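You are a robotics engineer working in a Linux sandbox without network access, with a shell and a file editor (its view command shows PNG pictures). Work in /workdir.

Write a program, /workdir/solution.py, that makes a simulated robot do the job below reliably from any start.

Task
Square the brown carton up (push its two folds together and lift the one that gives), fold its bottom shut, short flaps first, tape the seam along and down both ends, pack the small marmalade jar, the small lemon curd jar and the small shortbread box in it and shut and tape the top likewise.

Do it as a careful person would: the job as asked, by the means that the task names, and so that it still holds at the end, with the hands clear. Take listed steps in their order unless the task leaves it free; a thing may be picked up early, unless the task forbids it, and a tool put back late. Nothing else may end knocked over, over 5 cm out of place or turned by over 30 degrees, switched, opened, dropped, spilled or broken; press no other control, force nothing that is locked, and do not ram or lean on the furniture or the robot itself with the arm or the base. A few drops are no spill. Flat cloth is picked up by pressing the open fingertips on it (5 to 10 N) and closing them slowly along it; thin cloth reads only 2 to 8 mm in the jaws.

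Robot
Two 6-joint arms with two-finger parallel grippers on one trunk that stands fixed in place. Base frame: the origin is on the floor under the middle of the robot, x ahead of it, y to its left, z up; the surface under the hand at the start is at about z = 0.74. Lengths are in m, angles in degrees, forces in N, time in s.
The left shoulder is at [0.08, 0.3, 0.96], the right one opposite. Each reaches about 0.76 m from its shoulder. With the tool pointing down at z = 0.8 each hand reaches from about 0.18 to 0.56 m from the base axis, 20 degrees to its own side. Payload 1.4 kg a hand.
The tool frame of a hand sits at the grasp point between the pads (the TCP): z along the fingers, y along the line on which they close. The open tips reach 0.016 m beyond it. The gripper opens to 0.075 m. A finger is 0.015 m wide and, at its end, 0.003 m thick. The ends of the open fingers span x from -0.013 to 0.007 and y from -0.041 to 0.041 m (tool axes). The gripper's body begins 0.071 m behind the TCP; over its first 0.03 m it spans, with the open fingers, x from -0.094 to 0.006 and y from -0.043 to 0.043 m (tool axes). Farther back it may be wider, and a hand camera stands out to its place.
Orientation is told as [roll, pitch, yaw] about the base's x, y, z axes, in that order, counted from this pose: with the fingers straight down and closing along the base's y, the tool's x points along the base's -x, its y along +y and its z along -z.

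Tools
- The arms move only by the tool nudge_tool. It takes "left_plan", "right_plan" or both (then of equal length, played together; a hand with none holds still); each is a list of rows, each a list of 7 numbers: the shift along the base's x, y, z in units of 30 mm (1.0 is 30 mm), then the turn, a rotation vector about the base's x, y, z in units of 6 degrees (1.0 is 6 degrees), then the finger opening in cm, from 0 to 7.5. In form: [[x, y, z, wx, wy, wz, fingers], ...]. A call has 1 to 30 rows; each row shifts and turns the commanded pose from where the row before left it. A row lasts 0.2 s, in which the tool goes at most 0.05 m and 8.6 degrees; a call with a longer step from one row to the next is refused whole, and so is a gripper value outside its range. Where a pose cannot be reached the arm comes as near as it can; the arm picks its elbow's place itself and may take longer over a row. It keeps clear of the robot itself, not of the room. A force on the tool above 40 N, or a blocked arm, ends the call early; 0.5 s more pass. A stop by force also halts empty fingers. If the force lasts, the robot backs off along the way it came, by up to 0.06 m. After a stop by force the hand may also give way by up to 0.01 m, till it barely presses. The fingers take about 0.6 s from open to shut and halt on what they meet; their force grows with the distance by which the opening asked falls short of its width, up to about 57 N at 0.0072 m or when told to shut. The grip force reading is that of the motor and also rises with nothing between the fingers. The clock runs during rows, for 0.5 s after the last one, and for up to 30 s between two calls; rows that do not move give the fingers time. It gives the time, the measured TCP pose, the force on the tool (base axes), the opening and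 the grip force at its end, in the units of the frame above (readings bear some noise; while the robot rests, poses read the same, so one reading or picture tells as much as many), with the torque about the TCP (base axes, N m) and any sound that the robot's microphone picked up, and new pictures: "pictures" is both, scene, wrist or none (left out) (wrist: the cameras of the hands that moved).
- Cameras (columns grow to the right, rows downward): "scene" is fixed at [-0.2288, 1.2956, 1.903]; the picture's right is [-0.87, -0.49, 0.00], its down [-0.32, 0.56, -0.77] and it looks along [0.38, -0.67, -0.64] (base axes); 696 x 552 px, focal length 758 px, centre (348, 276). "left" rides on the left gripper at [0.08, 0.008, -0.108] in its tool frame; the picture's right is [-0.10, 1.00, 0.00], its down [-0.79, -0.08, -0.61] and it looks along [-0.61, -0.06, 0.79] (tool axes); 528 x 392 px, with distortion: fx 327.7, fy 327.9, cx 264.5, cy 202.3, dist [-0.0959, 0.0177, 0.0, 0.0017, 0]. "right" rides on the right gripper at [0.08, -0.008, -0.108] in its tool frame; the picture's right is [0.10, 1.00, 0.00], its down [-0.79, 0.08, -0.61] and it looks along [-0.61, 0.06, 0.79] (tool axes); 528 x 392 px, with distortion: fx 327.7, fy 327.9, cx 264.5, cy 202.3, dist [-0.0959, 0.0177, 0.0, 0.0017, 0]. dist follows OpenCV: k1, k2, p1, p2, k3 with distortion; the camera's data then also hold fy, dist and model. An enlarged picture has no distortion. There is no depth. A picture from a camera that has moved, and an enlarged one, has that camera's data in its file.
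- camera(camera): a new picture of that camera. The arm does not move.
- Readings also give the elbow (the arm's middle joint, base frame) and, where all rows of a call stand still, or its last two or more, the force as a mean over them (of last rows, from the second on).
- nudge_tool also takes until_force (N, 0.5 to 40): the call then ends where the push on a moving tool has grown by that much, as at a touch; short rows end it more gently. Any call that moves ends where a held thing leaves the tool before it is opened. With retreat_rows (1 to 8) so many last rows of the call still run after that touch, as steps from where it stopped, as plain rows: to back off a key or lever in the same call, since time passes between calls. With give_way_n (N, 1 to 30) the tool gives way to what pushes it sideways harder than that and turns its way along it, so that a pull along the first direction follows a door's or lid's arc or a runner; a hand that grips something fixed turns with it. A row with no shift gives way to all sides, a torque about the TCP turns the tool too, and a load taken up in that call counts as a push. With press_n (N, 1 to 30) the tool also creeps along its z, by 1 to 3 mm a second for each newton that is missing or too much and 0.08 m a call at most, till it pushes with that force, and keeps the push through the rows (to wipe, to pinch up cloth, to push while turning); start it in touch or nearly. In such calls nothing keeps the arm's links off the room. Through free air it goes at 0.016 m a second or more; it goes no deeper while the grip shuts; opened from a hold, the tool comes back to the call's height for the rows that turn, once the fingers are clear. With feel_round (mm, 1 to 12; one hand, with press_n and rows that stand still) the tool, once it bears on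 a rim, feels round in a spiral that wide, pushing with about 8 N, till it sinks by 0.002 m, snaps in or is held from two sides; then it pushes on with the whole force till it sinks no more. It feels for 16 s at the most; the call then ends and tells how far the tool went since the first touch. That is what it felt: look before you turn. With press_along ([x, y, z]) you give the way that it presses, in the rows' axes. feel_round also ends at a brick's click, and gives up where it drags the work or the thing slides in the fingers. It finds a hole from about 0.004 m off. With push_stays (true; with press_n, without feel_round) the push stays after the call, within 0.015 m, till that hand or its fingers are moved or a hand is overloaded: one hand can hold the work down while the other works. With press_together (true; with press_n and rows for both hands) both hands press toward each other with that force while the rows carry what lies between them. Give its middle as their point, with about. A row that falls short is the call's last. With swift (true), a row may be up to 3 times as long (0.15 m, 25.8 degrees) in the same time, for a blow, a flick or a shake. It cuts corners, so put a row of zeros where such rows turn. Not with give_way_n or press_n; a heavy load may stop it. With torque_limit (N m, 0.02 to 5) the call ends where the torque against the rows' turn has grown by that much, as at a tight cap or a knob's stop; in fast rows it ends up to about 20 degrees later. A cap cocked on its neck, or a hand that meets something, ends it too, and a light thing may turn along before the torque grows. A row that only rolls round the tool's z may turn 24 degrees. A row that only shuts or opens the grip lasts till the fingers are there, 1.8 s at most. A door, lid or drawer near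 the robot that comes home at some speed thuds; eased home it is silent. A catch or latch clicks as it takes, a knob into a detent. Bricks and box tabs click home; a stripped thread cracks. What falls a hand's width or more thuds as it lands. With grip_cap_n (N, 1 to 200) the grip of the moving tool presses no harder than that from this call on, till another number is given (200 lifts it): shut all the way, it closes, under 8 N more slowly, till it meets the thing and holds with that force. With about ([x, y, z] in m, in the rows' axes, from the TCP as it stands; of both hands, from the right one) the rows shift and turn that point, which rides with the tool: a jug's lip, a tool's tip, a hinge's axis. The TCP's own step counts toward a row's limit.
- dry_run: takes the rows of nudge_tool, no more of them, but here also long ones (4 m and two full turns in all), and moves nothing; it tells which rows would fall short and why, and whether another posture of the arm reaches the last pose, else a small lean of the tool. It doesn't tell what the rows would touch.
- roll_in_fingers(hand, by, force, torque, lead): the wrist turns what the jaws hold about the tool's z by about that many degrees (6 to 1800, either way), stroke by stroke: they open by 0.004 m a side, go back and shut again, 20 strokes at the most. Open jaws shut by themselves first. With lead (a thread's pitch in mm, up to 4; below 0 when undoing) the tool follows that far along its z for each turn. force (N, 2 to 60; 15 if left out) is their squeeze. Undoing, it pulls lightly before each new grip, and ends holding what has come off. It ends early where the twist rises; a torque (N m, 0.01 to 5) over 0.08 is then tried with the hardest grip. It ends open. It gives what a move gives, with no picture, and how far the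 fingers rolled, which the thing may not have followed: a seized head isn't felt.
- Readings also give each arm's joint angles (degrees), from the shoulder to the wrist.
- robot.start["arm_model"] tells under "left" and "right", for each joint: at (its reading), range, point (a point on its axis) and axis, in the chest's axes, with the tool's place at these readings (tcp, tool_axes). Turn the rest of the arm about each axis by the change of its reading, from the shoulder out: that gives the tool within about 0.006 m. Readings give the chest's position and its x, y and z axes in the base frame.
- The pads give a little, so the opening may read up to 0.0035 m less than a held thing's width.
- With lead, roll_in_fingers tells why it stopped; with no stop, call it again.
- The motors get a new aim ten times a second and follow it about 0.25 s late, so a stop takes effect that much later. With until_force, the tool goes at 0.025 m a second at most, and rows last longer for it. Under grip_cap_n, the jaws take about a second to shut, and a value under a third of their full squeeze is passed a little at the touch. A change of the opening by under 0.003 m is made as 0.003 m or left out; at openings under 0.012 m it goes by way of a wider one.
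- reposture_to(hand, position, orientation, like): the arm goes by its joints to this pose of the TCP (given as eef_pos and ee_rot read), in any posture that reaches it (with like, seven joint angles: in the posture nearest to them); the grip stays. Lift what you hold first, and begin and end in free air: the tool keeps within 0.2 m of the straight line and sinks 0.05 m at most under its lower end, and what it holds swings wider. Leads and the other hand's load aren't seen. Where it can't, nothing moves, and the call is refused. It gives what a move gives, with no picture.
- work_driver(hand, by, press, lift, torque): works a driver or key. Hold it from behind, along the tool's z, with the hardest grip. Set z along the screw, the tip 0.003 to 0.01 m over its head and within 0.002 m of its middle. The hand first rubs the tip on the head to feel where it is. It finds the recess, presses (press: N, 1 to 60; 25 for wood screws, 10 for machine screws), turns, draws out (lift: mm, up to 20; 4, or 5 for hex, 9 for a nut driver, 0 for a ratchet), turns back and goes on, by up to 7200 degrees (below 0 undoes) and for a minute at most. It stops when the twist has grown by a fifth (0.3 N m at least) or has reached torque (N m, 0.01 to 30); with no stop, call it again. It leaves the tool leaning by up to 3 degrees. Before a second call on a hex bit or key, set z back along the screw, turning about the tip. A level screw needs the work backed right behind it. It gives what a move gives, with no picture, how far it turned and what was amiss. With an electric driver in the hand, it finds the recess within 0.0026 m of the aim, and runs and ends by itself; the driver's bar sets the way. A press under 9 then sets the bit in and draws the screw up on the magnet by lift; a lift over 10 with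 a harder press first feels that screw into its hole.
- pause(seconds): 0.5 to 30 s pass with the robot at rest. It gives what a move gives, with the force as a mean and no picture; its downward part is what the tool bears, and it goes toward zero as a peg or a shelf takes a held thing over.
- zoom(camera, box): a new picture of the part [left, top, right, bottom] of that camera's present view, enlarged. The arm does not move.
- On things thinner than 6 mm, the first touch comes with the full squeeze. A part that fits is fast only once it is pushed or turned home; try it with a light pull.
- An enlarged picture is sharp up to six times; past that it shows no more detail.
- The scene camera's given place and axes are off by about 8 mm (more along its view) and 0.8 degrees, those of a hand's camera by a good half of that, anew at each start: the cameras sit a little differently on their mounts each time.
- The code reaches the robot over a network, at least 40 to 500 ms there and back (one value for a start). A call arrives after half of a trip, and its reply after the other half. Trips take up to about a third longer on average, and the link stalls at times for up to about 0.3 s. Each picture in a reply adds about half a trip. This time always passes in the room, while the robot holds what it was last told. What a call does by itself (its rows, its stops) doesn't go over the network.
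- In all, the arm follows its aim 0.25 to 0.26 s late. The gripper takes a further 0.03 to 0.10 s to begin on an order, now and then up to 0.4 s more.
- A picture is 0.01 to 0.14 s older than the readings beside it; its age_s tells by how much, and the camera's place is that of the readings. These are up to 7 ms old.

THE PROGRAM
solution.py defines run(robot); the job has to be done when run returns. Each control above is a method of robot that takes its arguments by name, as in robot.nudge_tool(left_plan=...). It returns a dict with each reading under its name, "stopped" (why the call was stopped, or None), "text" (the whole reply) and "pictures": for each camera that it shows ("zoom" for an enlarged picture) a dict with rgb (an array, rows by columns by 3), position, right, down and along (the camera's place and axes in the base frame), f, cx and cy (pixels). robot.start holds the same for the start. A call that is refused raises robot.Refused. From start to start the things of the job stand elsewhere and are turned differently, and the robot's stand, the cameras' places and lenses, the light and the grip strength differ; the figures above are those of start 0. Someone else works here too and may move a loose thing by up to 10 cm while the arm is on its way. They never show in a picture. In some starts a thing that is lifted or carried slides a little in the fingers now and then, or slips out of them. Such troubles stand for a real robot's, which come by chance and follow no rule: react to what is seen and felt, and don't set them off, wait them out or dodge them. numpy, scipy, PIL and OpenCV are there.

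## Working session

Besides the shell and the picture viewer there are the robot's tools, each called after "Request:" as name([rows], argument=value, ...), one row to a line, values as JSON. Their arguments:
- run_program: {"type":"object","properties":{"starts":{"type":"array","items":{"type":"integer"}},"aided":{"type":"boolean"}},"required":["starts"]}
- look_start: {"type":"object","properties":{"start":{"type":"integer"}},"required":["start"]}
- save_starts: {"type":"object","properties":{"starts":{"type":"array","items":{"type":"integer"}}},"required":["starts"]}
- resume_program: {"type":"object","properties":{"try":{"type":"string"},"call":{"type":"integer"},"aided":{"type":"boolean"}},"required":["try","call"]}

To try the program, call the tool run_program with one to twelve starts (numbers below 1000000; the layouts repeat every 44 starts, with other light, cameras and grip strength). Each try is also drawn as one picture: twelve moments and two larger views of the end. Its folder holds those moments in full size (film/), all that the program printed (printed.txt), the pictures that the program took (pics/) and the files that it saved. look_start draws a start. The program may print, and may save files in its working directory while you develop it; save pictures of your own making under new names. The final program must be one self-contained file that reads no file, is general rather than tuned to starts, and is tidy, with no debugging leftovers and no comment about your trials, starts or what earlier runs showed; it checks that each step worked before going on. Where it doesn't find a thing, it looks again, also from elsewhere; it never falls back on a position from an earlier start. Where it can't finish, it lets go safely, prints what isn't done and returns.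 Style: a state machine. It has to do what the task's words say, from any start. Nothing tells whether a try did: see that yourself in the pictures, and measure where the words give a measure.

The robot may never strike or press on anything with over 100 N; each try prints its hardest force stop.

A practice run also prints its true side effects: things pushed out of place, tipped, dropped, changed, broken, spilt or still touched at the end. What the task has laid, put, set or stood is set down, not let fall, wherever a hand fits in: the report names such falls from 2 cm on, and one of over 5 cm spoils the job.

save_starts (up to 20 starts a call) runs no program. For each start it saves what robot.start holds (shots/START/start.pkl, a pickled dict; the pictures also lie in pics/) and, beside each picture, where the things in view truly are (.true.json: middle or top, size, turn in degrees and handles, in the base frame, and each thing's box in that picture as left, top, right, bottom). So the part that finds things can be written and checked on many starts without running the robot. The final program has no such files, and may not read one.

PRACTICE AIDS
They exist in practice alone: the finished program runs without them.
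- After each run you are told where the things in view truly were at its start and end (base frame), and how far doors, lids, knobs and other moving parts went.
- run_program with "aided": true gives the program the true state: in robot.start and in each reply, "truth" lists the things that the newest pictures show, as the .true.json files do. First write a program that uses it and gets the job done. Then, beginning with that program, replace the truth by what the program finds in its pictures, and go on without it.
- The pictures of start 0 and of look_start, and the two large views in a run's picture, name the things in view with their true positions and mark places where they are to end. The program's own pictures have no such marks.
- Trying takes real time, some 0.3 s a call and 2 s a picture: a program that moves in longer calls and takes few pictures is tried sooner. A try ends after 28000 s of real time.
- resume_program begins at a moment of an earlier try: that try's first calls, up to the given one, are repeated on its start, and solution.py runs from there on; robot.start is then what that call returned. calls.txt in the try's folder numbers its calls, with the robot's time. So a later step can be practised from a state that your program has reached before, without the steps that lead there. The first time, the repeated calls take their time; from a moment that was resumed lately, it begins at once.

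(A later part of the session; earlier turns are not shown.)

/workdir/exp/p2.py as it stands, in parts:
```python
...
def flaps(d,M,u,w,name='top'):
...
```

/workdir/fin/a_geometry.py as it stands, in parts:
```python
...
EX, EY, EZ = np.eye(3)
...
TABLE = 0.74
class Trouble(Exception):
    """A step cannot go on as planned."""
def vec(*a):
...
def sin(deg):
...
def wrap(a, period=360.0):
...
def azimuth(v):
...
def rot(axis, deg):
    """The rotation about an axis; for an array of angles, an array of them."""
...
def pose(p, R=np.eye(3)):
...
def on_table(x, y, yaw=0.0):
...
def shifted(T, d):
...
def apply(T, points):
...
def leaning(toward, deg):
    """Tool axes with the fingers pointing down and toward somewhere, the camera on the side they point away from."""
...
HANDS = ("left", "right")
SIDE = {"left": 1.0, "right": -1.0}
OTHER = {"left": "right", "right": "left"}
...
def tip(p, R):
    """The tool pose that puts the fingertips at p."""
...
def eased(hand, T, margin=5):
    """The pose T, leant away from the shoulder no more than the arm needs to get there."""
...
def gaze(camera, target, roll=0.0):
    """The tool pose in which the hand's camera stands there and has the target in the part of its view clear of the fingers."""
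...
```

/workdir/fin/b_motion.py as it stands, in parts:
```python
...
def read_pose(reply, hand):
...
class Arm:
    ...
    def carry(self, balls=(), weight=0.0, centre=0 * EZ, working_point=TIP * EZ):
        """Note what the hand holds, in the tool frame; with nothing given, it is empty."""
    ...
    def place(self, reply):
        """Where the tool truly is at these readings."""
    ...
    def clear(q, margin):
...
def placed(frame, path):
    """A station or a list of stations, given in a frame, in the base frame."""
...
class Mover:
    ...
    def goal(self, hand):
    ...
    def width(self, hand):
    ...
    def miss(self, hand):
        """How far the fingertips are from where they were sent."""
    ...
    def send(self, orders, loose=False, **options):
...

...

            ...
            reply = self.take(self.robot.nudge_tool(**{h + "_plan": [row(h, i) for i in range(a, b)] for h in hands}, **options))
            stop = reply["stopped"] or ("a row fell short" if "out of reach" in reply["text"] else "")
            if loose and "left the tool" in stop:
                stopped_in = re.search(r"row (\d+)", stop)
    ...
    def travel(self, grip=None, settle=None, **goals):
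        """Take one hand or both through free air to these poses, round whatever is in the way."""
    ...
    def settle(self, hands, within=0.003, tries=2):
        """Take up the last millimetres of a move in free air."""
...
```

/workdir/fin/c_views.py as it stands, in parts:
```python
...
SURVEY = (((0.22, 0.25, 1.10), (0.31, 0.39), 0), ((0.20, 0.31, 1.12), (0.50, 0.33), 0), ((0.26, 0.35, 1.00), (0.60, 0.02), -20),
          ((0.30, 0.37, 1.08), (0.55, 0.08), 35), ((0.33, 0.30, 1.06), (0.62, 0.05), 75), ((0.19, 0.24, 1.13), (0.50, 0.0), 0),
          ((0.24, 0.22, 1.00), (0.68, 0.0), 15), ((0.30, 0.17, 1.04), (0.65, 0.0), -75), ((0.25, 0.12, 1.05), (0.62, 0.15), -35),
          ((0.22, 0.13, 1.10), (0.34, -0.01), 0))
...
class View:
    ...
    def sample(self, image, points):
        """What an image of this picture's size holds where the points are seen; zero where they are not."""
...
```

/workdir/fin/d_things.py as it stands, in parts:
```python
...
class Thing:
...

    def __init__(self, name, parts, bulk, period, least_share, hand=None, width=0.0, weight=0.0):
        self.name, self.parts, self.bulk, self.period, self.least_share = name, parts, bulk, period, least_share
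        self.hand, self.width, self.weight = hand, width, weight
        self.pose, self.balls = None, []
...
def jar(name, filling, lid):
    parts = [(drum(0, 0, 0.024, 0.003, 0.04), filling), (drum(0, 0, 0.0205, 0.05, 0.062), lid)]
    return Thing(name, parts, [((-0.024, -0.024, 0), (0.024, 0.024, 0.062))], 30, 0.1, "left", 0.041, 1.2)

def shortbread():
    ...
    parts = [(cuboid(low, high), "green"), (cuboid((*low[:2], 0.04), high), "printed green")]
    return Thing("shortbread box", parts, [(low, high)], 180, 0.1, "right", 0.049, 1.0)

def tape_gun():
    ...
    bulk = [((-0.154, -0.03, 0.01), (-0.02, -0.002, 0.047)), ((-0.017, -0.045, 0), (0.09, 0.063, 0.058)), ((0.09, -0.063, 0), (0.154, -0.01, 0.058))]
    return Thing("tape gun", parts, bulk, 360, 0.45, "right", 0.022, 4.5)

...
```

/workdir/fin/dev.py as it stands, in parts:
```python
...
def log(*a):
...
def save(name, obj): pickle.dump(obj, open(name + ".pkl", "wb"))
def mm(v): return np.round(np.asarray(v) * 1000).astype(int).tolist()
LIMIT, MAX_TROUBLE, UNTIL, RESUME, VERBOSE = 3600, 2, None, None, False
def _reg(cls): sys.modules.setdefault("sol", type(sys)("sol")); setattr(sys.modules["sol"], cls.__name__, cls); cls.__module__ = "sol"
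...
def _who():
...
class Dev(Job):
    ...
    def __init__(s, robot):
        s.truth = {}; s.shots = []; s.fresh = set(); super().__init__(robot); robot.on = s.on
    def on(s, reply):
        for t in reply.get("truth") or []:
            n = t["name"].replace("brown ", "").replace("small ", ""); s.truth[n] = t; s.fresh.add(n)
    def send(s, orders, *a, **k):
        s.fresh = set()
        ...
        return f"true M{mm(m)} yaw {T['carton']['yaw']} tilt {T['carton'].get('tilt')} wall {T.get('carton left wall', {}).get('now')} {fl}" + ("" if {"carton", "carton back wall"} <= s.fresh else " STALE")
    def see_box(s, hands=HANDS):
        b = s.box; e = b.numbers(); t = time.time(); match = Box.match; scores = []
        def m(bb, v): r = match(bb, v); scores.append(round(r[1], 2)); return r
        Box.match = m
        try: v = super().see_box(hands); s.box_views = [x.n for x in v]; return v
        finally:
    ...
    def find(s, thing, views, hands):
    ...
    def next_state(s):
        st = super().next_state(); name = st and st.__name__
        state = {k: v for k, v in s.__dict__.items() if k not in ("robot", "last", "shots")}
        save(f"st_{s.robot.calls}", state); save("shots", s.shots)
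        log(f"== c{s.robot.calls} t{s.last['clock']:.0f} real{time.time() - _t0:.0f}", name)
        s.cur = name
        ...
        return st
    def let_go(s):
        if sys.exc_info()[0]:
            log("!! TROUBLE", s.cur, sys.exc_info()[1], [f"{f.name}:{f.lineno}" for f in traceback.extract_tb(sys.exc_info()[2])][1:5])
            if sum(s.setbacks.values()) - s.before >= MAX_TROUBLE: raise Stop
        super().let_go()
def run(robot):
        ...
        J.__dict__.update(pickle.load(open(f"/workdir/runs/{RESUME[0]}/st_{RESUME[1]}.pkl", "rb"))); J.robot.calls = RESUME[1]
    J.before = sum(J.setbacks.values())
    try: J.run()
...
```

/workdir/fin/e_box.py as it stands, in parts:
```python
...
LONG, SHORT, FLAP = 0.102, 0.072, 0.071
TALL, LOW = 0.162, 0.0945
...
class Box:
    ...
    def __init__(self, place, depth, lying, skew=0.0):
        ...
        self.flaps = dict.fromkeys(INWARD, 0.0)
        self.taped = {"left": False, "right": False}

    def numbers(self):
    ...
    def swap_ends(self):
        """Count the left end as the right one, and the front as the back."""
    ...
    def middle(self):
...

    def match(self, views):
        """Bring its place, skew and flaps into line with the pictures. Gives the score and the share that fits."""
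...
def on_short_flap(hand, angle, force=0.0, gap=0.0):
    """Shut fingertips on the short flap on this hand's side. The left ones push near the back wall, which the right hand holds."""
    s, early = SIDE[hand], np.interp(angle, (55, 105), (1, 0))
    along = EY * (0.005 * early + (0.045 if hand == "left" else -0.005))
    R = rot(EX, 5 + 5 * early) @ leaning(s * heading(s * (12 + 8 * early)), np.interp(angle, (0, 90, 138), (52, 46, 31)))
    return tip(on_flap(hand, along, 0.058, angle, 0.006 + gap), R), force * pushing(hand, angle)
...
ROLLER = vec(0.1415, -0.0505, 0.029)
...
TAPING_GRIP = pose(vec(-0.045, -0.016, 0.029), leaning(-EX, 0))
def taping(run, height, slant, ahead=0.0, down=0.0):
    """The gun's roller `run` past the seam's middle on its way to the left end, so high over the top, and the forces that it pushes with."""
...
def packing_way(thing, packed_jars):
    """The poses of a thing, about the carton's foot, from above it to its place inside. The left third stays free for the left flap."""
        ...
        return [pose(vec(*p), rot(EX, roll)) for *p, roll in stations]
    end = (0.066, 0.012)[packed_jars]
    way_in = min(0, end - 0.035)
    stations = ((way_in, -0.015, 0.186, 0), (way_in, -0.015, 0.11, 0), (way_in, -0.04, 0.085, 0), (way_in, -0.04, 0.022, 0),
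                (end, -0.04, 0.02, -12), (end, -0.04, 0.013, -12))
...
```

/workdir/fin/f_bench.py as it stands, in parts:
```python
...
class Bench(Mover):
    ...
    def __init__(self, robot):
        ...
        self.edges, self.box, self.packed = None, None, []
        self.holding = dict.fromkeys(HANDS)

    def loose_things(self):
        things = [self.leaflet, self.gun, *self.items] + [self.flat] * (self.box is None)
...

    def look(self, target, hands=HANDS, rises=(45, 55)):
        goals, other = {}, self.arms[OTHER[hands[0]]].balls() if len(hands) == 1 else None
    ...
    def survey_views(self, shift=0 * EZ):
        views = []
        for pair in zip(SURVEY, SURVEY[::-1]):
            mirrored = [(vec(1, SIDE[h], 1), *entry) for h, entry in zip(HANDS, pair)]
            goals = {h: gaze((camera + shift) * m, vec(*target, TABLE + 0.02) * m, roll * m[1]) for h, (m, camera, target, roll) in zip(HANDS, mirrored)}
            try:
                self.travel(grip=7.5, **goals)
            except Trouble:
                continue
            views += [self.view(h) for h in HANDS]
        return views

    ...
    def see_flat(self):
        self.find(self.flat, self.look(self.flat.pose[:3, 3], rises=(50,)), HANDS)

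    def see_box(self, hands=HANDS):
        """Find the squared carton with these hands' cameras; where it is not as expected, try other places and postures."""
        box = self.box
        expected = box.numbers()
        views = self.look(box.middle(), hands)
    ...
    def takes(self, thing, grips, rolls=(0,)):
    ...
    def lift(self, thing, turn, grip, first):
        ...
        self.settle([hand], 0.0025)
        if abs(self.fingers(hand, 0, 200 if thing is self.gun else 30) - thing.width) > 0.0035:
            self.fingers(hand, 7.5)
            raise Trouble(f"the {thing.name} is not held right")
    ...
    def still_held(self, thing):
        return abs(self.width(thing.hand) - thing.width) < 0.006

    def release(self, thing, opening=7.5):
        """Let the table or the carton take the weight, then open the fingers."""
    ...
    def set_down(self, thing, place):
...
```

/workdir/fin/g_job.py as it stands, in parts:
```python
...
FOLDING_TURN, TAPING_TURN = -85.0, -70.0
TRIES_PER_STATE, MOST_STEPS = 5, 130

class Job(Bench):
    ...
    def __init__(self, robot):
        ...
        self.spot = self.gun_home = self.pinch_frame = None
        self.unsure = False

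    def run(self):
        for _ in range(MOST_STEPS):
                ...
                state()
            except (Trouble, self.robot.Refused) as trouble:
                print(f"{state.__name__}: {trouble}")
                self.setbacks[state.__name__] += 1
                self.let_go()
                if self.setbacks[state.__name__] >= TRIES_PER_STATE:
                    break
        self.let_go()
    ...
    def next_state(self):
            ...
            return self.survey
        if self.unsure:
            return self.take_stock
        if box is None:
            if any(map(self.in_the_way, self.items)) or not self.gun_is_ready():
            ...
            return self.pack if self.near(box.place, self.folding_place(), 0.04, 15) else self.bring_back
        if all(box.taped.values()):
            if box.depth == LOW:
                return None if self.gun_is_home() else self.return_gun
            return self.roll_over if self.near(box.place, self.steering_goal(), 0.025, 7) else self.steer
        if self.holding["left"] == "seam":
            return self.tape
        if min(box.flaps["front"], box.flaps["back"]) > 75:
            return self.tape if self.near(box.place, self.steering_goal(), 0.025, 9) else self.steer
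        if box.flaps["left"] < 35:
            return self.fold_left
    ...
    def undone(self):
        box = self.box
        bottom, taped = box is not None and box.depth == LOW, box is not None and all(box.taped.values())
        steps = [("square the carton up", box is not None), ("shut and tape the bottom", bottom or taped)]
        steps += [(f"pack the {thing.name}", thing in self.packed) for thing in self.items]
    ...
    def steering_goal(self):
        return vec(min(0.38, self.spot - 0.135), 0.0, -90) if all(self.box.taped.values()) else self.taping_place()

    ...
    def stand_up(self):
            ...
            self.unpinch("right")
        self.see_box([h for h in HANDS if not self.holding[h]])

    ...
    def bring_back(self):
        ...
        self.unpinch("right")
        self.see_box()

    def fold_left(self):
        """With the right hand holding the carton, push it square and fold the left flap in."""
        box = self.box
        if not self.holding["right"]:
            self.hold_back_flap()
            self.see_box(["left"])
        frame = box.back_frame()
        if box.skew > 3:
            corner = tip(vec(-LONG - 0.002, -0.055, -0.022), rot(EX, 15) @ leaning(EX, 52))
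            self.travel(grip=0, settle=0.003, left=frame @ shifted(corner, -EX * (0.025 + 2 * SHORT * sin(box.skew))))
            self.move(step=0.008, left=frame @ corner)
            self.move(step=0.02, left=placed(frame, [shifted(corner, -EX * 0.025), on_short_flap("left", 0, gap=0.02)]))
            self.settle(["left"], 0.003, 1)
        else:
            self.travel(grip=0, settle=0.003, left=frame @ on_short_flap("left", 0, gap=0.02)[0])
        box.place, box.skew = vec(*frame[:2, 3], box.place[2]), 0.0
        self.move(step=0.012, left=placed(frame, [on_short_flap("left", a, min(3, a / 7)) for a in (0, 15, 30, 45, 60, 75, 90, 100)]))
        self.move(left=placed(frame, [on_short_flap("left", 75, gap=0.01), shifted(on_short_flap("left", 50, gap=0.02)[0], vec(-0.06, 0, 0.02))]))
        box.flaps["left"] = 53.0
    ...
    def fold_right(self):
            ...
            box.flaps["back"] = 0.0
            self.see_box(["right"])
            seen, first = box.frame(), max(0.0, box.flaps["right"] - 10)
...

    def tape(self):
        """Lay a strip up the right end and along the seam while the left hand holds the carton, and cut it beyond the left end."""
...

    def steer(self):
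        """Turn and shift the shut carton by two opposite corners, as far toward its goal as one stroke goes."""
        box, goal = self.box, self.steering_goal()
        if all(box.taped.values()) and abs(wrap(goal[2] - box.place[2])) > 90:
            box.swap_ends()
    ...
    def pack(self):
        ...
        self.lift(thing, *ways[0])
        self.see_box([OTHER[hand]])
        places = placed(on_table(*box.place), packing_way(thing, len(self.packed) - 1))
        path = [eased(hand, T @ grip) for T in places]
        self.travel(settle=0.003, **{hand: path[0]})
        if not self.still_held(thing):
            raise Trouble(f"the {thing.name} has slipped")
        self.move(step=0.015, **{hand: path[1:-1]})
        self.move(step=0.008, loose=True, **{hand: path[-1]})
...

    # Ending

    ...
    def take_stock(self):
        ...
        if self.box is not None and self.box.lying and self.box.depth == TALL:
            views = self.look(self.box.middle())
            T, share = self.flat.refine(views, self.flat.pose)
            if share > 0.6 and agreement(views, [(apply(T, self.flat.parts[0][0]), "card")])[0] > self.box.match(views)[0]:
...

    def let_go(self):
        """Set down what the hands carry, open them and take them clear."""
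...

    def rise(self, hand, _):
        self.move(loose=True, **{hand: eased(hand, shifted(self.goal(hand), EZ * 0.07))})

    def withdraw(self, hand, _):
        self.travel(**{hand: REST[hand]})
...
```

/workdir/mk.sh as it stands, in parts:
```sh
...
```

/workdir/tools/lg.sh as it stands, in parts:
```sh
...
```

```bash
cd /workdir; tools/lg.sh 071 1 | cut -c1-230 | sed -n 1,80p; cat tools/fj.py | head -90
```

```text
== c0 t0 real0 survey
calibrate 3045 0.3 [[0.3,-1,1,-2.4,0.3,-0.2],[-1.4,1.4,-1.7,2.4,-2,2.2]]
== c31 t42 real99 make_room
FIND c33 tape gun [439,-441] -> [433,-446] 2 share 0.86 | [443,-441,769] 3 0
== c43 t59 real129 make_room
FIND c45 marmalade jar [412,286] -> [416,286] 0 share 0.75 | [409,287,771] -55 0
== c55 t74 real155 make_room
FIND c57 shortbread box [423,-307] -> [416,-306] -26 share 0.79 | [426,-307,760] 155 0
== c66 t92 real186 make_room
FIND c68 lemon curd jar [568,192] -> [572,195] 0 share 0.64 | [566,194,771] -45 0
== c78 t108 real215 drag_flat
FIND c81 carton [408,-86] -> [409,-76] -84 share 0.96 | [401,-12,742] -84 0
FIND c88 carton [415,0] -> [412,-20] -90 share 0.93 | [413,53,742] -90 0
== c88 t123 real242 square_up
FIND c91 carton [412,-20] -> [413,-14] -90 share 0.93 | [413,53,742] -90 0
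BOX c111 exp[368,46][-90,13,-3,7,-7,4] est[368,46][-89,13,-3,6,-4,4] lying sc[0.92] 3s | M[414,43,812] yaw -89 wall 78.9 {l:0,r:-0,f:0.1,b:0}
== c111 t160 real317 stand_up
BOX c122 exp[370,0][-85,13,-3,6,-4,4] est[376,13][-84,13,-3,-1,2,-16]  sc[0.93] 4s | M[370,14,859] yaw -84 tilt 90 wall 78.5 {l:0,r:-0,f:0.1,b:0.4}
== c122 t180 real352 fold_left
BOX c134 exp[375,-3][-84,0,53,-1,2,-16] est[374,-5][-81,3,45,2,3,2]  sc[0.9] 10s | M[372,-3,856] yaw -83 tilt 90 wall 89.1 {l:49.1,r:-0,f:0.1,b:-1}
== c134 t203 real409 crease_left
BOX c143 exp[374,-5][-81,3,90,2,3,2] est[380,-10][-80,4,86,4,2,2]  sc[0.9] 7s | M[376,-10,856] yaw -81 tilt 90 wall 87.1 {l:108.8,r:-0,f:0.1,b:-1}
== c143 t219 real439 fold_right
BOX c149 exp[381,-15][-80,4,86,4,2,0] est[382,-6][-82,0,97,-6,3,2]  sc[0.96] 2s | M[382,-12,856] yaw -79 tilt 90 wall 87.5 {l:94.7,r:-0,f:0.1,b:0}
BOX c158 exp[385,-50][-70,0,97,88,3,40] est[380,-44][-72,-1,103,92,3,44]  sc[0.97] 7s | M[381,-48,856] yaw -70 tilt 90 wall 89 {l:94.7,r:87,f:0.1,b:43.7}
== c158 t245 real498 fold_long
BOX c174 exp[380,-44][-72,-1,103,92,90,90] est[385,-41][-70,-1,115,2,89,89]  sc[0.96] 6s | M[386,-46,856] yaw -68 tilt 90 wall 89.7 {l:94.7,r:90,f:90.3,b:90.2}
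== c174 t272 real561 tape
FIND c176 tape gun [380,-460] -> [384,-459] 41 share 0.78 | [390,-453,769] 41 0
BOX c204 exp[385,-41][-70,-1,115,2,89,89] est[394,-56][-69,3,87,91,87,89]  sc[0.92] 11s | M[392,-60,856] yaw -69 tilt 90 wall 89.7 {l:94.6,r:89.9,f:90.3,b:90.3}
== c204 t344 real727 steer
BOX c212 exp[345,0][182,3,91,87,89,87] est[342,3][177,0,83,85,86,87]  sc[0.87] 7s | M[344,-1,856] yaw 0 tilt 90 wall 89.7 {l:94.5,r:89.9,f:90.2,b:90.2}
== c212 t358 real755 steer
BOX c220 exp[345,0][272,0,83,85,86,87] est[347,4][262,5,80,95,93,96]  sc[0.91] 7s | M[347,-2,856] yaw 82 tilt 90 wall 89.7 {l:94.1,r:89.9,f:90.2,b:90.2}
== c220 t371 real780 steer
BOX c228 exp[385,-50][290,5,80,95,93,96] est[384,-47][292,3,87,91,88,93]  sc[0.88] 6s | M[382,-50,856] yaw 112 tilt 90 wall 89.7 {l:94,r:89.8,f:90.1,b:90.1}
== c228 t384 real803 tape
FIND c230 tape gun [384,-459] -> [384,-462] 39 share 0.81 | [390,-456,769] 40 0
BOX c237 exp[384,-47][292,3,87,91,88,93] est[385,-50][292,3,85,92,90,109]  sc[0.82] 1s | M[382,-50,856] yaw 112 tilt 90 wall 89.7 {l:94,r:89.8,f:90.1,b:90.1}
BOX c260 exp[385,-50][292,3,85,92,90,109] est[390,-62][292,5,86,93,86,91]  sc[0.88] 10s | M[388,-64,856] yaw 112 tilt 90 wall 89.7 {l:94,r:90,f:90.3,b:90.1}
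== c260 t459 real967 steer
BOX c268 exp[380,0][270,5,86,93,86,91] est[385,0][278,-1,89,89,89,106]  sc[0.92] 6s | M[384,-5,856] yaw 97 tilt 90 wall 89.7 {l:94,r:90,f:90.3,b:90.1}
== c268 t471 real990 steer
BOX c276 exp[380,0][270,-1,89,89,89,106] est[385,-2][277,-1,88,91,89,103]  sc[0.92] 7s | M[382,-6,856] yaw 95 tilt 90 wall 89.6 {l:93.9,r:90,f:90.3,b:90.1}
== c276 t482 real1011 steer
BOX c284 exp[380,0][270,-1,88,91,89,103] est[380,1][275,-1,89,88,89,103]  sc[0.91] 7s | M[380,-4,856] yaw 95 tilt 90 wall 89.6 {l:93.9,r:90,f:90.3,b:90}
== c284 t494 real1034 roll_over
BOX c293 exp[398,-1][275,0,0,0,0,0] est[398,-3][280,2,-1,7,2,2] lying sc[0.92] 6s | M[443,2,814] yaw 99 wall 89.6 {l:0,r:-0,f:0.2,b:0.2}
== c293 t510 real1062 stand_up
BOX c307 exp[370,0][-85,2,-1,7,2,2] est[376,10][-84,2,3,1,36,3]  sc[0.88] 8s | M[375,8,788] yaw 97 tilt 90 wall 89.6 {l:0,r:-0,f:0.2,b:-2.6}
== c307 t535 real1112 pack
FIND c309 shortbread box [280,-360] -> [274,-360] -147 share 0.73 | [285,-355,760] -147 0
BOX c315 exp[376,10][-84,2,3,1,36,3] est[380,7][-84,2,2,3,42,2]  sc[0.94] 2s | M[375,8,788] yaw 97 tilt 90 wall 89.6 {l:0,r:-0,f:0.2,b:-2.6}
BOX c327 exp[380,7][-84,2,2,3,42,2] est[386,4][-82,1,2,4,2,3]  sc[0.86] 7s | M[384,5,788] yaw 98 tilt 90 wall 89.6 {l:0,r:-0,f:0.2,b:-2.6}
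== c327 t563 real1169 pack
FIND c329 lemon curd jar [520,360] -> [524,364] 180 share 0.63 | [516,366,771] -44 0
BOX c335 exp[386,4][-82,1,2,4,2,3] est[385,9][-83,-2,3,3,2,3]  sc[0.91] 2s | M[384,5,788] yaw 98 tilt 90 wall 89.6 {l:0,r:-0,f:0.2,b:-2.6}
BOX c347 exp[385,9][-83,-2,3,3,2,3] est[385,7][-82,-1,2,2,3,4]  sc[0.86] 6s | M[382,5,788] yaw 97 tilt 90 wall 89.6 {l:0,r:-0,f:0.2,b:-2.6}
!! TROUBLE pack the lemon curd jar is not in the carton [pack:1753]
== c379 t632 real1297 take_stock
BOX c382 exp[385,7][-82,-1,2,2,3,4] est[385,7][-84,0,4,3,1,5]  sc[0.87] 7s | M[382,5,788] yaw 97 tilt 90 wall 89.6 {l:0,r:-0,f:0.2,b:-2.6}
== c382 t635 real1303 pack
!! TROUBLE pack there is no room to move what has to be moved [pack:1736,shift:1226]
== end 1304
"""offline check of the whole job on an ideal robot with stubbed perception: python3 tools/fj.py START.. [-v]"""
exec(open('/workdir/tools/layouts.py').read().split("if __name__")[0])
import traceback
VERB='-v' in sys.argv
class Fake:
    class Refused(Exception): pass
    def __init__(s,n):
        s.n=n; s.start=pickle.load(open(f'/workdir/shots/{n}/start.pkl','rb')); s.T={h:read_pose(s.start,h) for h in HANDS}; s.W={h:.075 for h in HANDS}; s.t=0.; s.calls=0; s.pics=0
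    def reply(s,**k):
        r=dict(clock=round(s.t,1),stopped=None,text='',pictures={},**k); s.calls+=1
        for h in HANDS:
            r[h+'_eef_pos']=s.T[h][:3,3]; r[h+'_ee_rot']=Rotation.from_matrix(s.T[h][:3,:3]@DOWN.T).as_euler('xyz',degrees=True); r[h+'_ft_force']=np.zeros(3); r[h+'_gripper_width']=s.W[h]
        return r
    def nudge_tool(s,left_plan=None,right_plan=None,**k):
        P={h:p for h,p in (('left',left_plan),('right',right_plan)) if p}
        for i in range(len(next(iter(P.values())))):
            for h,p in P.items():
                r=np.array(p[i]); s.T[h]=pose(s.T[h][:3,3]+r[:3]*.03,from_rotvec(r[3:6]*6)@s.T[h][:3,:3]); s.W[h]=r[6]/100
                assert norm(r[:3])*.03<=.05 and norm(r[3:6])*6<=8.6 and 0<=r[6]<=7.5,r
            s.t+=.2
        s.t+=.8
        return s.reply()
JOINT_LAG*=0; JOINT_PLAY*=0
Thing.refine=lambda s,v,T:(T,1.)
Box.match=lambda s,v:(1,1)
def agreement(*a): return (2,1)
class FJ(Job):
    def at(s,h): return s.arms[h].goal
    def view(s,h): s.robot.t+=.4; s.robot.pics+=1
    def survey(s):
        s.survey_views(); tr=layout(s.robot.n)
        if 'red tape gun' not in tr: tr['red tape gun']=dict(centre=[.45,tr['small shortbread box']['centre'][1]-.18],yaw=5)
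        tp=true_poses(tr,s.robot.n)
        s.flat.pose,s.gun.pose=tp['carton'],tp['gun']
        for t,k in zip(s.items,('short','lemon','marm')): t.pose=tp[k]
        far=max(tp['carton'][0,3]+.2,*[t.pose[0,3]+.08 for t in s.items if abs(t.pose[1,3])<.3],.56)
        s.leaflet.pose=fr(tr['carton leaflet'])@pose(vec(0,-.1,0),rot(EZ,90)) if 'carton leaflet' in tr else on_table(far,.03)
        near=s.leaflet.pose[0,3]-.46; r=tp['gun'][1,3]-.22; s.edges=np.array([[near,r],[near+.69,r+1.28]])
        s.travel(**REST); s.spot=s.free_reach()
    def search(s,*a): return True
    def orient_flat(s,v): pass
    def see_box(s,hands=HANDS):
        v=s.look(s.box.middle(),hands)
        if s.box.lying: s.box.skew=min(s.box.skew,10)
        return v
    def fingers(s,h,o,f=200):
        super().fingers(h,o,f)
        fr_=sys._getframe(1)
        return fr_.f_locals['thing'].width if fr_.f_code.co_name=='lift' else .0025
    def still_held(s,t): return True
    def take_stock(s):
        s.unsure=False; s.see_box()
    def tape_seen(s,v): return True
    def move(s,*a,**k):
        s.heard+='snap'; who=sys._getframe(1); who=who.f_back if who.f_code.co_name in('travel','move','roll') else who; who=f'{who.f_code.co_name}:{who.f_lineno}'
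        log_=[]
        for h in HANDS:
            if h in k:
                arm=s.arms[h]
                def hf(T,f,arm=arm,h=h):
                    o=Arm.head_for(arm,T,f); log_.append((h,arm.q,arm.grip,o)); return o
                arm.head_for=hf
        q0={h:s.arms[h].q for h in HANDS}
        super().move(*a,**k)
        Q={h:np.array([q for g,q,_,_ in log_ if g==h] or [q0[h]]) for h in HANDS}
        B={h:s.arms[h].balls(Q[h]) for h in HANDS}
        for h in HANDS:
            if h in k:
                c,r=B[h]; m=min((Q[h]-JOINT_RANGE[:,0]).min(),(JOINT_RANGE[:,1]-Q[h]).min(),Q[h][:,2].min()-20)
                if m<2: s.warn(f'{h} joint margin {m:.0f}',who)
                for name,bl in [('trunk',TRUNK),('leaflet',s.leaflet.blocks() if s.leaflet.pose is not None else []),('wall',s.obstacles()[-2:] if s.edges is not None else [])]+[(t.name,t.blocks()) for t in [s.gun,*s.items] if t in s.loose_things() and s.target is not t]:
                    d=(distance_to(bl,c)-r).min()
                    if d<.0: s.warn(f'{h} {name} {d*1000:.0f}',who)
                d=(c[...,2]-r-TABLE)[:,30:30+len(PALM_BALLS)].min()
                if d<0: s.warn(f'{h} table {d*1000:.0f}',who)
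        d=between_balls(B['left'],B['right'])
        if d.min()<(-.011 if 'tape' in who else .002): s.warn(f'arms {d.min()*1000:.0f} row{d.min(1).argmin()}/{len(d)} ball{d.min(0).argmin()}',who)
    target=None
    def lift(s,t,*a): s.target=t; super().lift(t,*a)
    def warn(s,m,who): s.notes.append(f'{m}@{who}')
    def next_state(s):
        st=super().next_state(); s.target=None
        if '-q' in sys.argv and st and st.__name__=='square_up': st=None
        if getattr(s,'cur',None):
            line=f'{s.cur} {s.robot.t-s.t0:.0f}s'+(f' cpu{time.time()-s.c0:.0f}' if time.time()-s.c0>4 else '')
            s.seq.append(line)
            if s.cur in('make_room','return_gun') and '-m' in sys.argv: print('   ',s.cur,[(t.name[:5],mm(t.pose[:2,3]).tolist(),round(azimuth(t.pose[:3,0]))) for t in (s.gun,*s.items) if t.pose is not s.was.get(t)])
            s.was={t:t.pose for t in (s.gun,*s.items)}
            if VERB or s.notes: print('  ',line,s.box and s.box.place.round(2),*dict.fromkeys(s.notes),flush=True)
        else: s.seq=[]
```

```bash
cd /workdir; grep -n "def hues" -B32 -A22 fin/c_views.py | cut -c1-190
```

```text
29-        self.arm = arm
30-        self.lens = np.array([[shot["f"], 0, shot["cx"] - 0.5], [0, shot.get("fy", shot["f"]), shot["cy"] - 0.5], [0, 0, 1]])
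31-        self.rgb = cv2.undistort(shot["rgb"], self.lens, np.array(shot.get("dist", [0] * 5), float))
32-        read = arm.joints(camera_pose(shot) @ inv(arm.mount))
33-        self.q = read + arm.slack(read)
34-        self.locate()
35-        self.maps, self.free = {}, np.ones(self.rgb.shape[:2], np.uint8)
36-        for centres, radii in (arm.balls(self.q + arm.offset), other.balls()):
37-            depths = (centres - self.pose[:3, 3]) @ self.pose[:3, 2]
38-            for centre, pixel, radius, depth in zip(centres, self.project(centres), radii, depths):
39-                size = shot["f"] * (radius + 0.003) * norm(centre - self.pose[:3, 3]) / depth ** 2
40-                if depth > 2.2 * radius and size < 150:
41-                    cv2.circle(self.free, (int(pixel[0]), int(pixel[1])), int(size), 0, -1)
42-        self.free[230:] = cv2.erode(self.free, np.ones((1, 25)))[230:]
43-        self.free[-60:] = 0
44-
45-    def locate(self):
46-        self.pose = tool_pose(self.arm.hand, self.q + self.arm.offset) @ self.arm.mount @ self.arm.mount_error
47-
48-    def project(self, points):
49-        """Pixel places of points in the base frame."""
50-        p = (points - self.pose[:3, 3]) @ self.pose[:3, :3]
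51-        return p[..., :2] / np.maximum(p[..., 2:], 0.01) * self.lens.diagonal()[:2] + self.lens[:2, 2]
52-
53-    def rays(self, pixels):
54-        """Directions through pixels, in the camera's axes."""
55-        return np.concatenate([(pixels - self.lens[:2, 2]) / self.lens.diagonal()[:2], np.ones_like(pixels[..., :1])], -1)
56-
57-    def sample(self, image, points):
58-        """What an image of this picture's size holds where the points are seen; zero where they are not."""
59-        return cv2.remap(np.float32(image), np.float32(self.project(points)), None, cv2.INTER_NEAREST)
60-
61:    def hues(self):
62-        """Red against green and blue against green, the table's tint taken off."""
63-        light = np.log(cv2.GaussianBlur(np.float32(self.rgb), None, 0.8) + 4)
64-        return light[..., [0, 2]] - light[..., [1]] - self.arm.tint
65-
66-    def evidence(self, colour):
67-        """For each pixel, from -1 to 1, how much it speaks for a colour or for an edge."""
68-        if colour not in self.maps:
69-            if colour == "edge":
70-                light = np.log(cv2.GaussianBlur(np.float32(self.rgb), None, 1.0) + 10)
71-                score = np.tanh(norm(np.gradient(light, axis=(0, 1)), axis=0).max(-1) / 0.05) - 0.3
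72-            elif colour == "no table":
73-                score = -self.evidence("table")
74-            else:
75-                low, high, soft, least = COLOURS[colour]
76-                hues = self.hues()
77-                score = np.clip(np.minimum(hues - low, high - hues).min(-1) / soft, least, 1)
78-            self.maps[colour] = np.float32(score * self.free)
79-        return self.maps[colour]
80-
81-
82-def shared_spots(views):
83-    """Spots that several pictures show: for each sighting its picture, its spot and its ray."""
```

```bash
cd /workdir; cp -r fin fin_071; cat > /tmp/e1.py <<'EOF'
exec(open('/workdir/tools/sub.py').read())
# --- run loop
sub('g','''                state()
            except (Trouble, self.robot.Refused) as trouble:
                print(f"{state.__name__}: {trouble}")
                self.setbacks[state.__name__] += 1
                self.let_go()
''','''                state()
                self.setbacks[state.__name__] = 0
            except (Trouble, self.robot.Refused) as trouble:
                print(f"{state.__name__}: {trouble}")
                self.setbacks[state.__name__] += 1
                self.let_go(["right"] if state == self.take_gun else HANDS)
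''')
sub('g','''        self.unsure = False

    def run''','''        self.unsure, self.slipped = False, []

    def run''')
sub('g','''        if self.unsure:
            return self.take_stock
''','''        if self.slipped:
            return self.find_slipped
        if self.unsure:
            return self.take_stock
''')
sub('g','''        if all(box.taped.values()):
            if box.depth == LOW:
                return None if self.gun_is_home() else self.return_gun
            return self.roll_over if self.near(box.place, self.steering_goal(), 0.025, 7) else self.steer
        if self.holding["left"] == "seam":
            return self.tape
        if min(box.flaps["front"], box.flaps["back"]) > 75:
            return self.tape if self.near(box.place, self.steering_goal(), 0.025, 9) else self.steer
''','''        if box.sealed:
            if box.depth == LOW:
                return None if self.gun_is_home() else self.return_gun
            return self.roll_over if self.near(box.place, self.steering_goal(), 0.025, 11) else self.steer
        if all(box.taped.values()):
            return self.inspect_seam
        if self.holding["right"] is self.gun:
            return self.tape
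        if self.holding["left"] == "seam":
            return self.take_gun
        if min(box.flaps["front"], box.flaps["back"]) > 75:
            return self.take_gun if self.near(box.place, self.steering_goal(), 0.025, 10) else self.steer
''')
sub('g','''box is not None and all(box.taped.values())
        steps''','''box is not None and box.sealed
        steps''')
sub('g','''0.0, -90) if all(self.box.taped.values()) else''','''0.0, -92) if self.box.sealed else''')
sub('g','''        if all(box.taped.values()) and abs(wrap(goal[2]''','''        if box.sealed and abs(wrap(goal[2]''')
sub('e','''        self.taped = {"left": False, "right": False}
''','''        self.taped, self.strips, self.sealed = {"left": False, "right": False}, 0, False
''')
sub('e','''    def match(self, views):''','''    def bare_length(self, views):
        """How much of the seam has, in all these pictures, the same hue as the card beside it."""
        along, contrasts = np.arange(-0.088, 0.089, 0.008), []
        points = apply(self.frame(), [[(x, y, 0.002) for x in along] for y in (-0.012, -0.008, 0.008, 0.012, -0.056, -0.048, 0.048, 0.056)])
        for view in views:
            hues = view.sample(view.hues(), points)
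            contrasts.append(norm(np.median(hues[:4], 0) - np.median(hues[4:], 0), axis=1))
        return 0.008 * (np.max(contrasts, 0) < 0.09).sum()

    def match(self, views):''')
# --- fold_left
sub('g','''        if box.skew > 3:
            corner = tip(vec(-LONG - 0.002, -0.055, -0.022), rot(EX, 15) @ leaning(EX, 52))
            self.travel(grip=0, settle=0.003, left=frame @ shifted(corner, -EX * (0.025 + 2 * SHORT * sin(box.skew))))
            self.move(step=0.008, left=frame @ corner)
            self.move(step=0.02, left=placed(frame, [shifted(corner, -EX * 0.025), on_short_flap("left", 0, gap=0.02)]))
            self.settle(["left"], 0.003, 1)
        else:
            self.travel(grip=0, settle=0.003, left=frame @ on_short_flap("left", 0, gap=0.02)[0])
        box.place, box.skew = vec(*frame[:2, 3], box.place[2]), 0.0
        self.move(step=0.012, left=placed(frame, [on_short_flap("left", a, min(3, a / 7)) for a in (0, 15, 30, 45, 60, 75, 90, 100)]))
''','''        self.travel(grip=0, settle=0.003, left=frame @ on_short_flap("left", 0, gap=0.025 + SHORT * sin(max(box.skew, 0)))[0])
        box.place, box.skew = vec(*frame[:2, 3], box.place[2]), 0.0
        pushes = placed(frame, [on_short_flap("left", angle, min(3, angle / 7)) for angle in (0, 15, 30, 45, 60, 75, 90, 100)])
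        self.move(step=0.006, left=pushes[:2])
        self.move(step=0.012, left=pushes[2:])
''')
sub('e''','''    """Shut fingertips on the short flap on this hand's side. The left ones push near the back wall, which the right hand holds."""
    s, early = SIDE[hand], np.interp(angle, (55, 105), (1, 0))
    along = EY * (0.005 * early + (0.045 if hand == "left" else -0.005))
''','''    """Shut fingertips on the middle of the short flap on this hand's side."""
    s, early = SIDE[hand], np.interp(angle, (55, 105), (1, 0))
    along = EY * 0.005 * (early + s)
''') if False else None
sub('e','''    """Shut fingertips on the short flap on this hand's side. The left ones push near the back wall, which the right hand holds."""
    s, early = SIDE[hand], np.interp(angle, (55, 105), (1, 0))
    along = EY * (0.005 * early + (0.045 if hand == "left" else -0.005))
''','''    """Shut fingertips on the middle of the short flap on this hand's side."""
    s, early = SIDE[hand], np.interp(angle, (55, 105), (1, 0))
    along = EY * 0.005 * (early + s)
''')
# --- tape
s=open('/workdir/fin/g_job.py').read()
a=s.index('    def tape(self):'); b=s.index('    def steer(self):')
s=s[:a]+'''    def take_gun(self):
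        """Pick the gun up and bring its roller near the carton's right end."""
        box, gun = self.box, self.gun
        if not self.takes(gun, [TAPING_GRIP]):
            return self.make_room()
        self.lift(gun, *self.takes(gun, [TAPING_GRIP])[0])
        self.move(right=eased("right", shifted(self.goal("right"), EZ * 0.08)))
        if not self.holding["left"]:
            self.see_box()
            T = box.frame() @ tip(vec(-0.075, 0, 0.004), leaning(EX, 30))
            self.travel(grip=4.6, left=shifted(T, EZ * 0.025))
            self.move(step=0.01, left=[(T, -EZ * 2), (T, -EZ * 14)])
            self.holding["left"] = "seam"
        self.travel(right=box.frame() @ taping(-0.17, -0.03, 5)[0])
        self.check_held(gun)

    def tape(self):
        """Lay a strip up the right end and along the seam while the left hand holds the carton, and cut it beyond the left end."""
        box, gun = self.box, self.gun
        frame, hold, press = box.frame(), self.goal("left"), 10 if box.strips < 2 else 12

        def roll(stations, braces=(), step=0.006, rest=0):
            holder = {"left": [(hold, frame[:3, 0] * force - EZ * 14) for force in braces]} if braces else {}
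            self.move(step=step, rest=rest, right=placed(frame, stations), **holder)
            return apply(inv(frame) @ self.at("right") @ inv(TAPING_GRIP), ROLLER) * vec(-1, 1, 1) - EZ * 0.002

        roll([taping(-0.14, -0.052, 5)], step=0.015)
        self.settle(["right"])
        self.heard = ""
        wall = roll([taping(-0.116, -0.052, 5), taping(-0.112, -0.052, 5, 7)], (0, 3.5), rest=1)[0]
        if not -0.135 < wall < -0.09:
            raise Trouble("the roller does not meet the carton's end")
        roll([taping(wall - 0.003, -0.01, 8, 7), taping(wall - 0.003, 0.012, 12, 4)], (3.5, 2))
        end_taped = "rip" in self.heard
        roll([taping(wall + 0.012, 0.028, 15, 1), taping(wall + 0.03, 0.028, 20)], (0,))
        top = min(roll([taping(wall + 0.03, 0.012, 22), taping(wall + 0.03, 0.012, 22, 1, 6)])[2], 0.03)
        if min(top, roll([taping(wall + 0.035, top, 23, 1, press), taping(wall + 0.055, top, 30, 1, press)])[2]) < -0.01:
            raise Trouble("the roller is not on the carton's top")
        self.move(step=0.04, deg=8, left=[hold, *(shifted(hold, frame[:3, :3] @ way) for way in (vec(-0.03, 0, 0.02), vec(-0.16, 0, 0.06)))])
        self.holding["left"] = None
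        self.travel(left=REST["left"])
        roll([taping(wall + 0.11, top, 40, 0, press), taping(wall + 0.215, top, 45, 0, press), taping(wall + 0.235, top, 45), taping(wall + 0.255, top - 0.03, 45)], step=0.008)
        for slant in (25, 10, -5, -20):
            if "snap" not in self.heard:
                roll([taping(wall + 0.255, top - 0.03, slant)], step=0.03)
        box.taped["right"], box.strips = end_taped, box.strips + 1
        if end_taped and not box.taped["left"]:
            box.swap_ends()
        self.unsure = not all(box.taped.values())
        roll([taping(0.165, 0, 15), taping(0.16, 0.07, 15), taping(-0.1, 0.09, 15)], step=0.04)
        self.set_down(gun, gun.pose)
        if not end_taped:
            raise Trouble("the tape has not taken on the carton's end")

    def inspect_seam(self):
        """See that the strips cover the whole seam. If they do not, another one is laid."""
        box = self.box
        if box.bare_length(self.see_box()) > 0.02 and box.strips < MOST_STRIPS:
            box.taped["right"] = False
            raise Trouble("a part of the seam is bare")
        box.sealed = True

'''+s[b:]
a=s.index('        self.see_box([OTHER[hand]])\n        places'); b=s.index('    # Ending')
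s=s[:a]+'''        self.see_box()
        places = placed(on_table(*box.place), packing_way(thing, len(self.packed) - 1))
        path = [eased(hand, T @ grip) for T in places]
        self.travel(settle=0.003, **{hand: path[0]})
        self.check_held(thing)
        self.move(step=0.015, **{hand: path[1:-1]})
        self.check_held(thing)
        self.move(step=0.008, loose=True, **{hand: path[-1]})
        if self.miss(hand)[2] > 0.015:
            self.move(step=0.015, **{hand: path[-2::-1]})
            raise Trouble(f"the {thing.name} does not reach the carton's bottom")
        self.release(thing, 6.1)
        self.packed.append(thing)
        above = eased(hand, shifted(path[0], box.frame()[:3, 1] * 0.04 * (hand == "left")))
        self.move(step=0.025, loose=True, **{hand: [shifted(path[-1], places[-1][:3, 2] * 0.04), path[1], path[0], (above, 0 * EZ, 7.5)]})
        self.unsure = len(self.packed) == len(self.items)

'''+s[b:]
a=s.index('    def let_go(self):'); b=s.index('    def rise(self')
s=s[:a]+'''    def find_slipped(self):
        """Find what has slipped from the fingers. What left them over the open carton and is nowhere on the table lies in the carton."""
        thing, hands = self.slipped[0], self.free_hands()
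        try:
            self.find(thing, self.look(thing.pose[:3, 3], [thing.hand], (65, 55)), hands)
        except Trouble:
            if thing is self.gun or self.box is None or norm(thing.pose[:2, 3] - self.box.place[:2]) > 0.12:
                raise
            self.packed.append(thing)
        self.slipped.remove(thing)

    def let_go(self, hands=HANDS):
        """Set down what the hands carry, open them and take them clear."""
        self.unsure = self.box is not None
        for hand in hands[::-1]:
            for action in (self.put_by, self.put_by, self.withdraw, self.rise, self.withdraw):
                try:
                    action(hand)
                except (Trouble, self.robot.Refused):
                    continue
                if action == self.withdraw:
                    break

    def put_by(self, hand):
        thing = self.holding[hand]
        if isinstance(thing, Thing):
            if self.still_held(thing):
                self.rise(hand)
                return self.set_down(thing, thing.pose)
            thing.pose = on_table(*(self.at(hand) @ inv(self.grip_on))[:2, 3], azimuth(thing.pose[:3, 0]))
            self.slipped.append(thing)
            self.arms[hand].carry()
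        if thing:
            self.unpinch(hand)

'''+s[b:]
s=s.replace('def rise(self, hand, _):','def rise(self, hand):').replace('def withdraw(self, hand, _):','def withdraw(self, hand):')
s=s.replace('self.see_box([h for h in HANDS if not self.holding[h]])','self.see_box()').replace('self.see_box(["left"])','self.see_box()').replace('self.see_box(["right"])','self.see_box()')
s=s.replace('TRIES_PER_STATE, MOST_STEPS = 5, 130','TRIES_PER_STATE, MOST_STRIPS, MOST_STEPS = 5, 4, 130')
s=s.replace('views = self.look(self.box.middle())\n','views = self.look(self.box.middle(), HANDS)\n')
open('/workdir/fin/g_job.py','w').write(s)
# --- bench
sub('f','''    def loose_things(self):''','''    def free_hands(self):
        return [h for h in HANDS if not self.holding[h]]

    def loose_things(self):''')
sub('f','''        self.holding = dict.fromkeys(HANDS)
''','''        self.holding, self.grip_on, self.grip_width = dict.fromkeys(HANDS), None, 0.0
''')
sub('f','def look(self, target, hands=HANDS, rises','def look(self, target, hands, rises')
sub('f','self.look(self.flat.pose[:3, 3], rises=(50,))','self.look(self.flat.pose[:3, 3], HANDS, (50,))')
sub('f','''        views = []
        for pair in zip(SURVEY, SURVEY[::-1]):
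            mirrored = [(vec(1, SIDE[h], 1), *entry) for h, entry in zip(HANDS, pair)]
            goals = {h: gaze((camera + shift) * m, vec(*target, TABLE + 0.02) * m, roll * m[1]) for h, (m, camera, target, roll) in zip(HANDS, mirrored)}
            try:
                self.travel(grip=7.5, **goals)
            except Trouble:
                continue
            views += [self.view(h) for h in HANDS]
''','''        views = []
        for pair in zip(SURVEY, SURVEY[::-1]):
            mirrored = [(h, vec(1, SIDE[h], 1), *entry) for h, entry in zip(HANDS, pair) if not self.holding[h]]
            goals = {h: gaze((camera + shift) * m, vec(*target, TABLE + 0.02) * m, roll * m[1]) for h, m, camera, target, roll in mirrored}
            try:
                self.travel(grip=7.5, **goals)
            except Trouble:
                continue
            views += [self.view(h) for h in goals]
''')
sub('f','''    def see_box(self, hands=HANDS):
        """Find the squared carton with these hands' cameras; where it is not as expected, try other places and postures."""
        box = self.box
''','''    def see_box(self):
        """Find the squared carton with the free hands' cameras; where it is not as expected, try other places and postures."""
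        box, hands = self.box, self.free_hands()
''')
sub('f','''        if abs(self.fingers(hand, 0, 200 if thing is self.gun else 30) - thing.width) > 0.0035:
''','''        self.grip_width = self.fingers(hand, 0, 200 if thing is self.gun else 30)
        if not thing.widths[0] < self.grip_width < thing.widths[1]:
''')
sub('f','''        return abs(self.width(thing.hand) - thing.width) < 0.006
''','''        return abs(self.width(thing.hand) - self.grip_width) < 0.008

    def check_held(self, thing):
        if not self.still_held(thing):
            raise Trouble(f"the {thing.name} has slipped")
''')
sub('f','''        if not self.still_held(thing):
            raise Trouble(f"the {thing.name} has slipped")
        self.move(step=0.01''','''        self.check_held(thing)
        self.move(step=0.01''')
sub('d','hand=None, width=0.0, weight=0.0):','hand=None, widths=None, weight=0.0):')
sub('d','self.hand, self.width, self.weight = hand, width, weight','self.hand, self.widths, self.weight = hand, widths, weight')
sub('d','"left", 0.041, 1.2','"left", (0.037, 0.052), 1.2')
sub('d','"right", 0.049, 1.0','"right", (0.044, 0.055), 1.0')
sub('d','"right", 0.022, 4.5','"right", (0.018, 0.026), 4.5')
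sub('e','''    end = (0.066, 0.012)[packed_jars]
    way_in = min(0, end - 0.035)
''','''    way_in, end = -0.045, (0.066, 0.012)[packed_jars]
''')
# a fingers call does not move the arm
sub('b','''            stop = reply["stopped"] or ("a row fell short" if "out of reach" in reply["text"] else "")
''','''            stop = reply["stopped"] or ("a row fell short" if "out of reach" in reply["text"] and not options else "")
''')
# --- dev
D='/workdir/fin/dev.py'
sub(D,'''    def see_box(s, hands=HANDS):''','''    def see_box(s):''')
sub(D,'''v = super().see_box(hands); s.box_views = [x.n for x in v]; return v''','''
            v = super().see_box(); s.box_views = [x.n for x in v]
            if b.strips: log("  BARE", b.strips, b.bare_length(v), [b.bare_length([x]) for x in v])
            return v''')
sub(D,'''    def let_go(s):''','''    def let_go(s, *a):''')
sub(D,'''            if sum(s.setbacks.values()) - s.before >= MAX_TROUBLE: raise Stop
        super().let_go()''','''            s.before += 1
            if s.before >= MAX_TROUBLE: raise Stop
        super().let_go(*a)''')
sub(D,'J.before = sum(J.setbacks.values())','J.before = 0')
sub(D,'''        s.fresh = set()
        try: super().send(orders, *a, **k)
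        finally:
            r = s.last; heard = re.findall(r"heard:.*", r["text"])
''','''        s.fresh = set(); s.sounds = []
        try: super().send(orders, *a, **k)
        finally:
            r = s.last; heard = [x[6:46] for x in s.sounds]
            if r["stopped"] or "out of reach" in r["text"]: log("   TEXT", " | ".join(l for l in r["text"].split("\\n") if not re.match(r"(left|right|chest|clock)[_ :]", l))[:500])
            for h in orders:
                A = s.arms[h]
                s.joint_log.append(dict(c=s.robot.calls, h=h, who=_who(), q=A.q, told=A.told, read=read_pose(r, h), way=A.way, lag=A.lag.copy(), bias=A.bias.copy(), trim=A.trim.copy(), run=A.run, push=A.push, load=A.load, offset=A.offset, joints=r.get(h + "_joint angles"), n=len(orders[h]), f=r[h + "_ft_force"], stop=r["stopped"]))
''')
sub(D,'''    def on(s, reply):
''','''    def on(s, reply):
        s.sounds += re.findall(r"heard:.*", reply.get("text", ""))
''')
sub(D,'s.truth = {}; s.shots = [];','s.truth = {}; s.shots = []; s.sounds = []; s.joint_log = [];')
sub(D,'("robot", "last", "shots")','("robot", "last", "shots", "joint_log")')
sub(D,'save("shots", s.shots)\n','save("shots", s.shots); save("joints", s.joint_log)\n')
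sub(D,'3600, 2, None','4500, 7, None')
F='/workdir/tools/fj.py'
sub(F,'''    def see_box(s,hands=HANDS):
        v=s.look(s.box.middle(),hands)''','''    def see_box(s):
        v=s.look(s.box.middle(),s.free_hands())''')
sub(F,"fr_.f_locals['thing'].width if","np.mean(fr_.f_locals['thing'].widths) if")
sub(F,"    def tape_seen(s,v): return True\n","")
sub(F,"s.heard+='snap'","s.heard+='rip'")
sub(F,"Box.match=lambda s,v:(1,1)","Box.match=lambda s,v:(1,1)\nBox.bare_length=lambda s,v:0")
EOF
python3 /tmp/e1.py; cat tools/sub.py; ./mk.sh; python3 tools/fj.py 1 10 2>&1 | cut -c1-600
```

```text
def sub(f,a,b,c=1):
    f=f if '/' in f else __import__('glob').glob(f'/workdir/fin/{f}_*.py')[0]
    s=open(f).read(); assert s.count(a)>=1,(f,a); assert c==0 or s.count(a)==1,('many',f,a); open(f,'w').write(s.replace(a,b))
864:    It is TALL while it stands on its unfolded top flaps and LOW once its bottom is shut. Lying, it has its back wall uppermost.
1661:        """Lay a strip up the right end and along the seam while the left hand holds the carton, and cut it beyond the left end."""
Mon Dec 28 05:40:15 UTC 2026
== start 1
Done.
1 spot 0.67 t 861 calls 359 pics 90 cpu 15 
== start 10
   square_up 37s [  0.37   0.06 -90.  ] right tape gun -4@square_up:1467 right tape gun -4@square_up:1469
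   pack 20s [  0.37   0.   -85.  ] arms -18 row31/32 ball49@lift:1186 arms -14 row3/5 ball50@lift:1194 arms -15 row0/2 ball58@lift:1203
Done.
10 spot 0.7 t 862 calls 362 pics 90 cpu 14 
```

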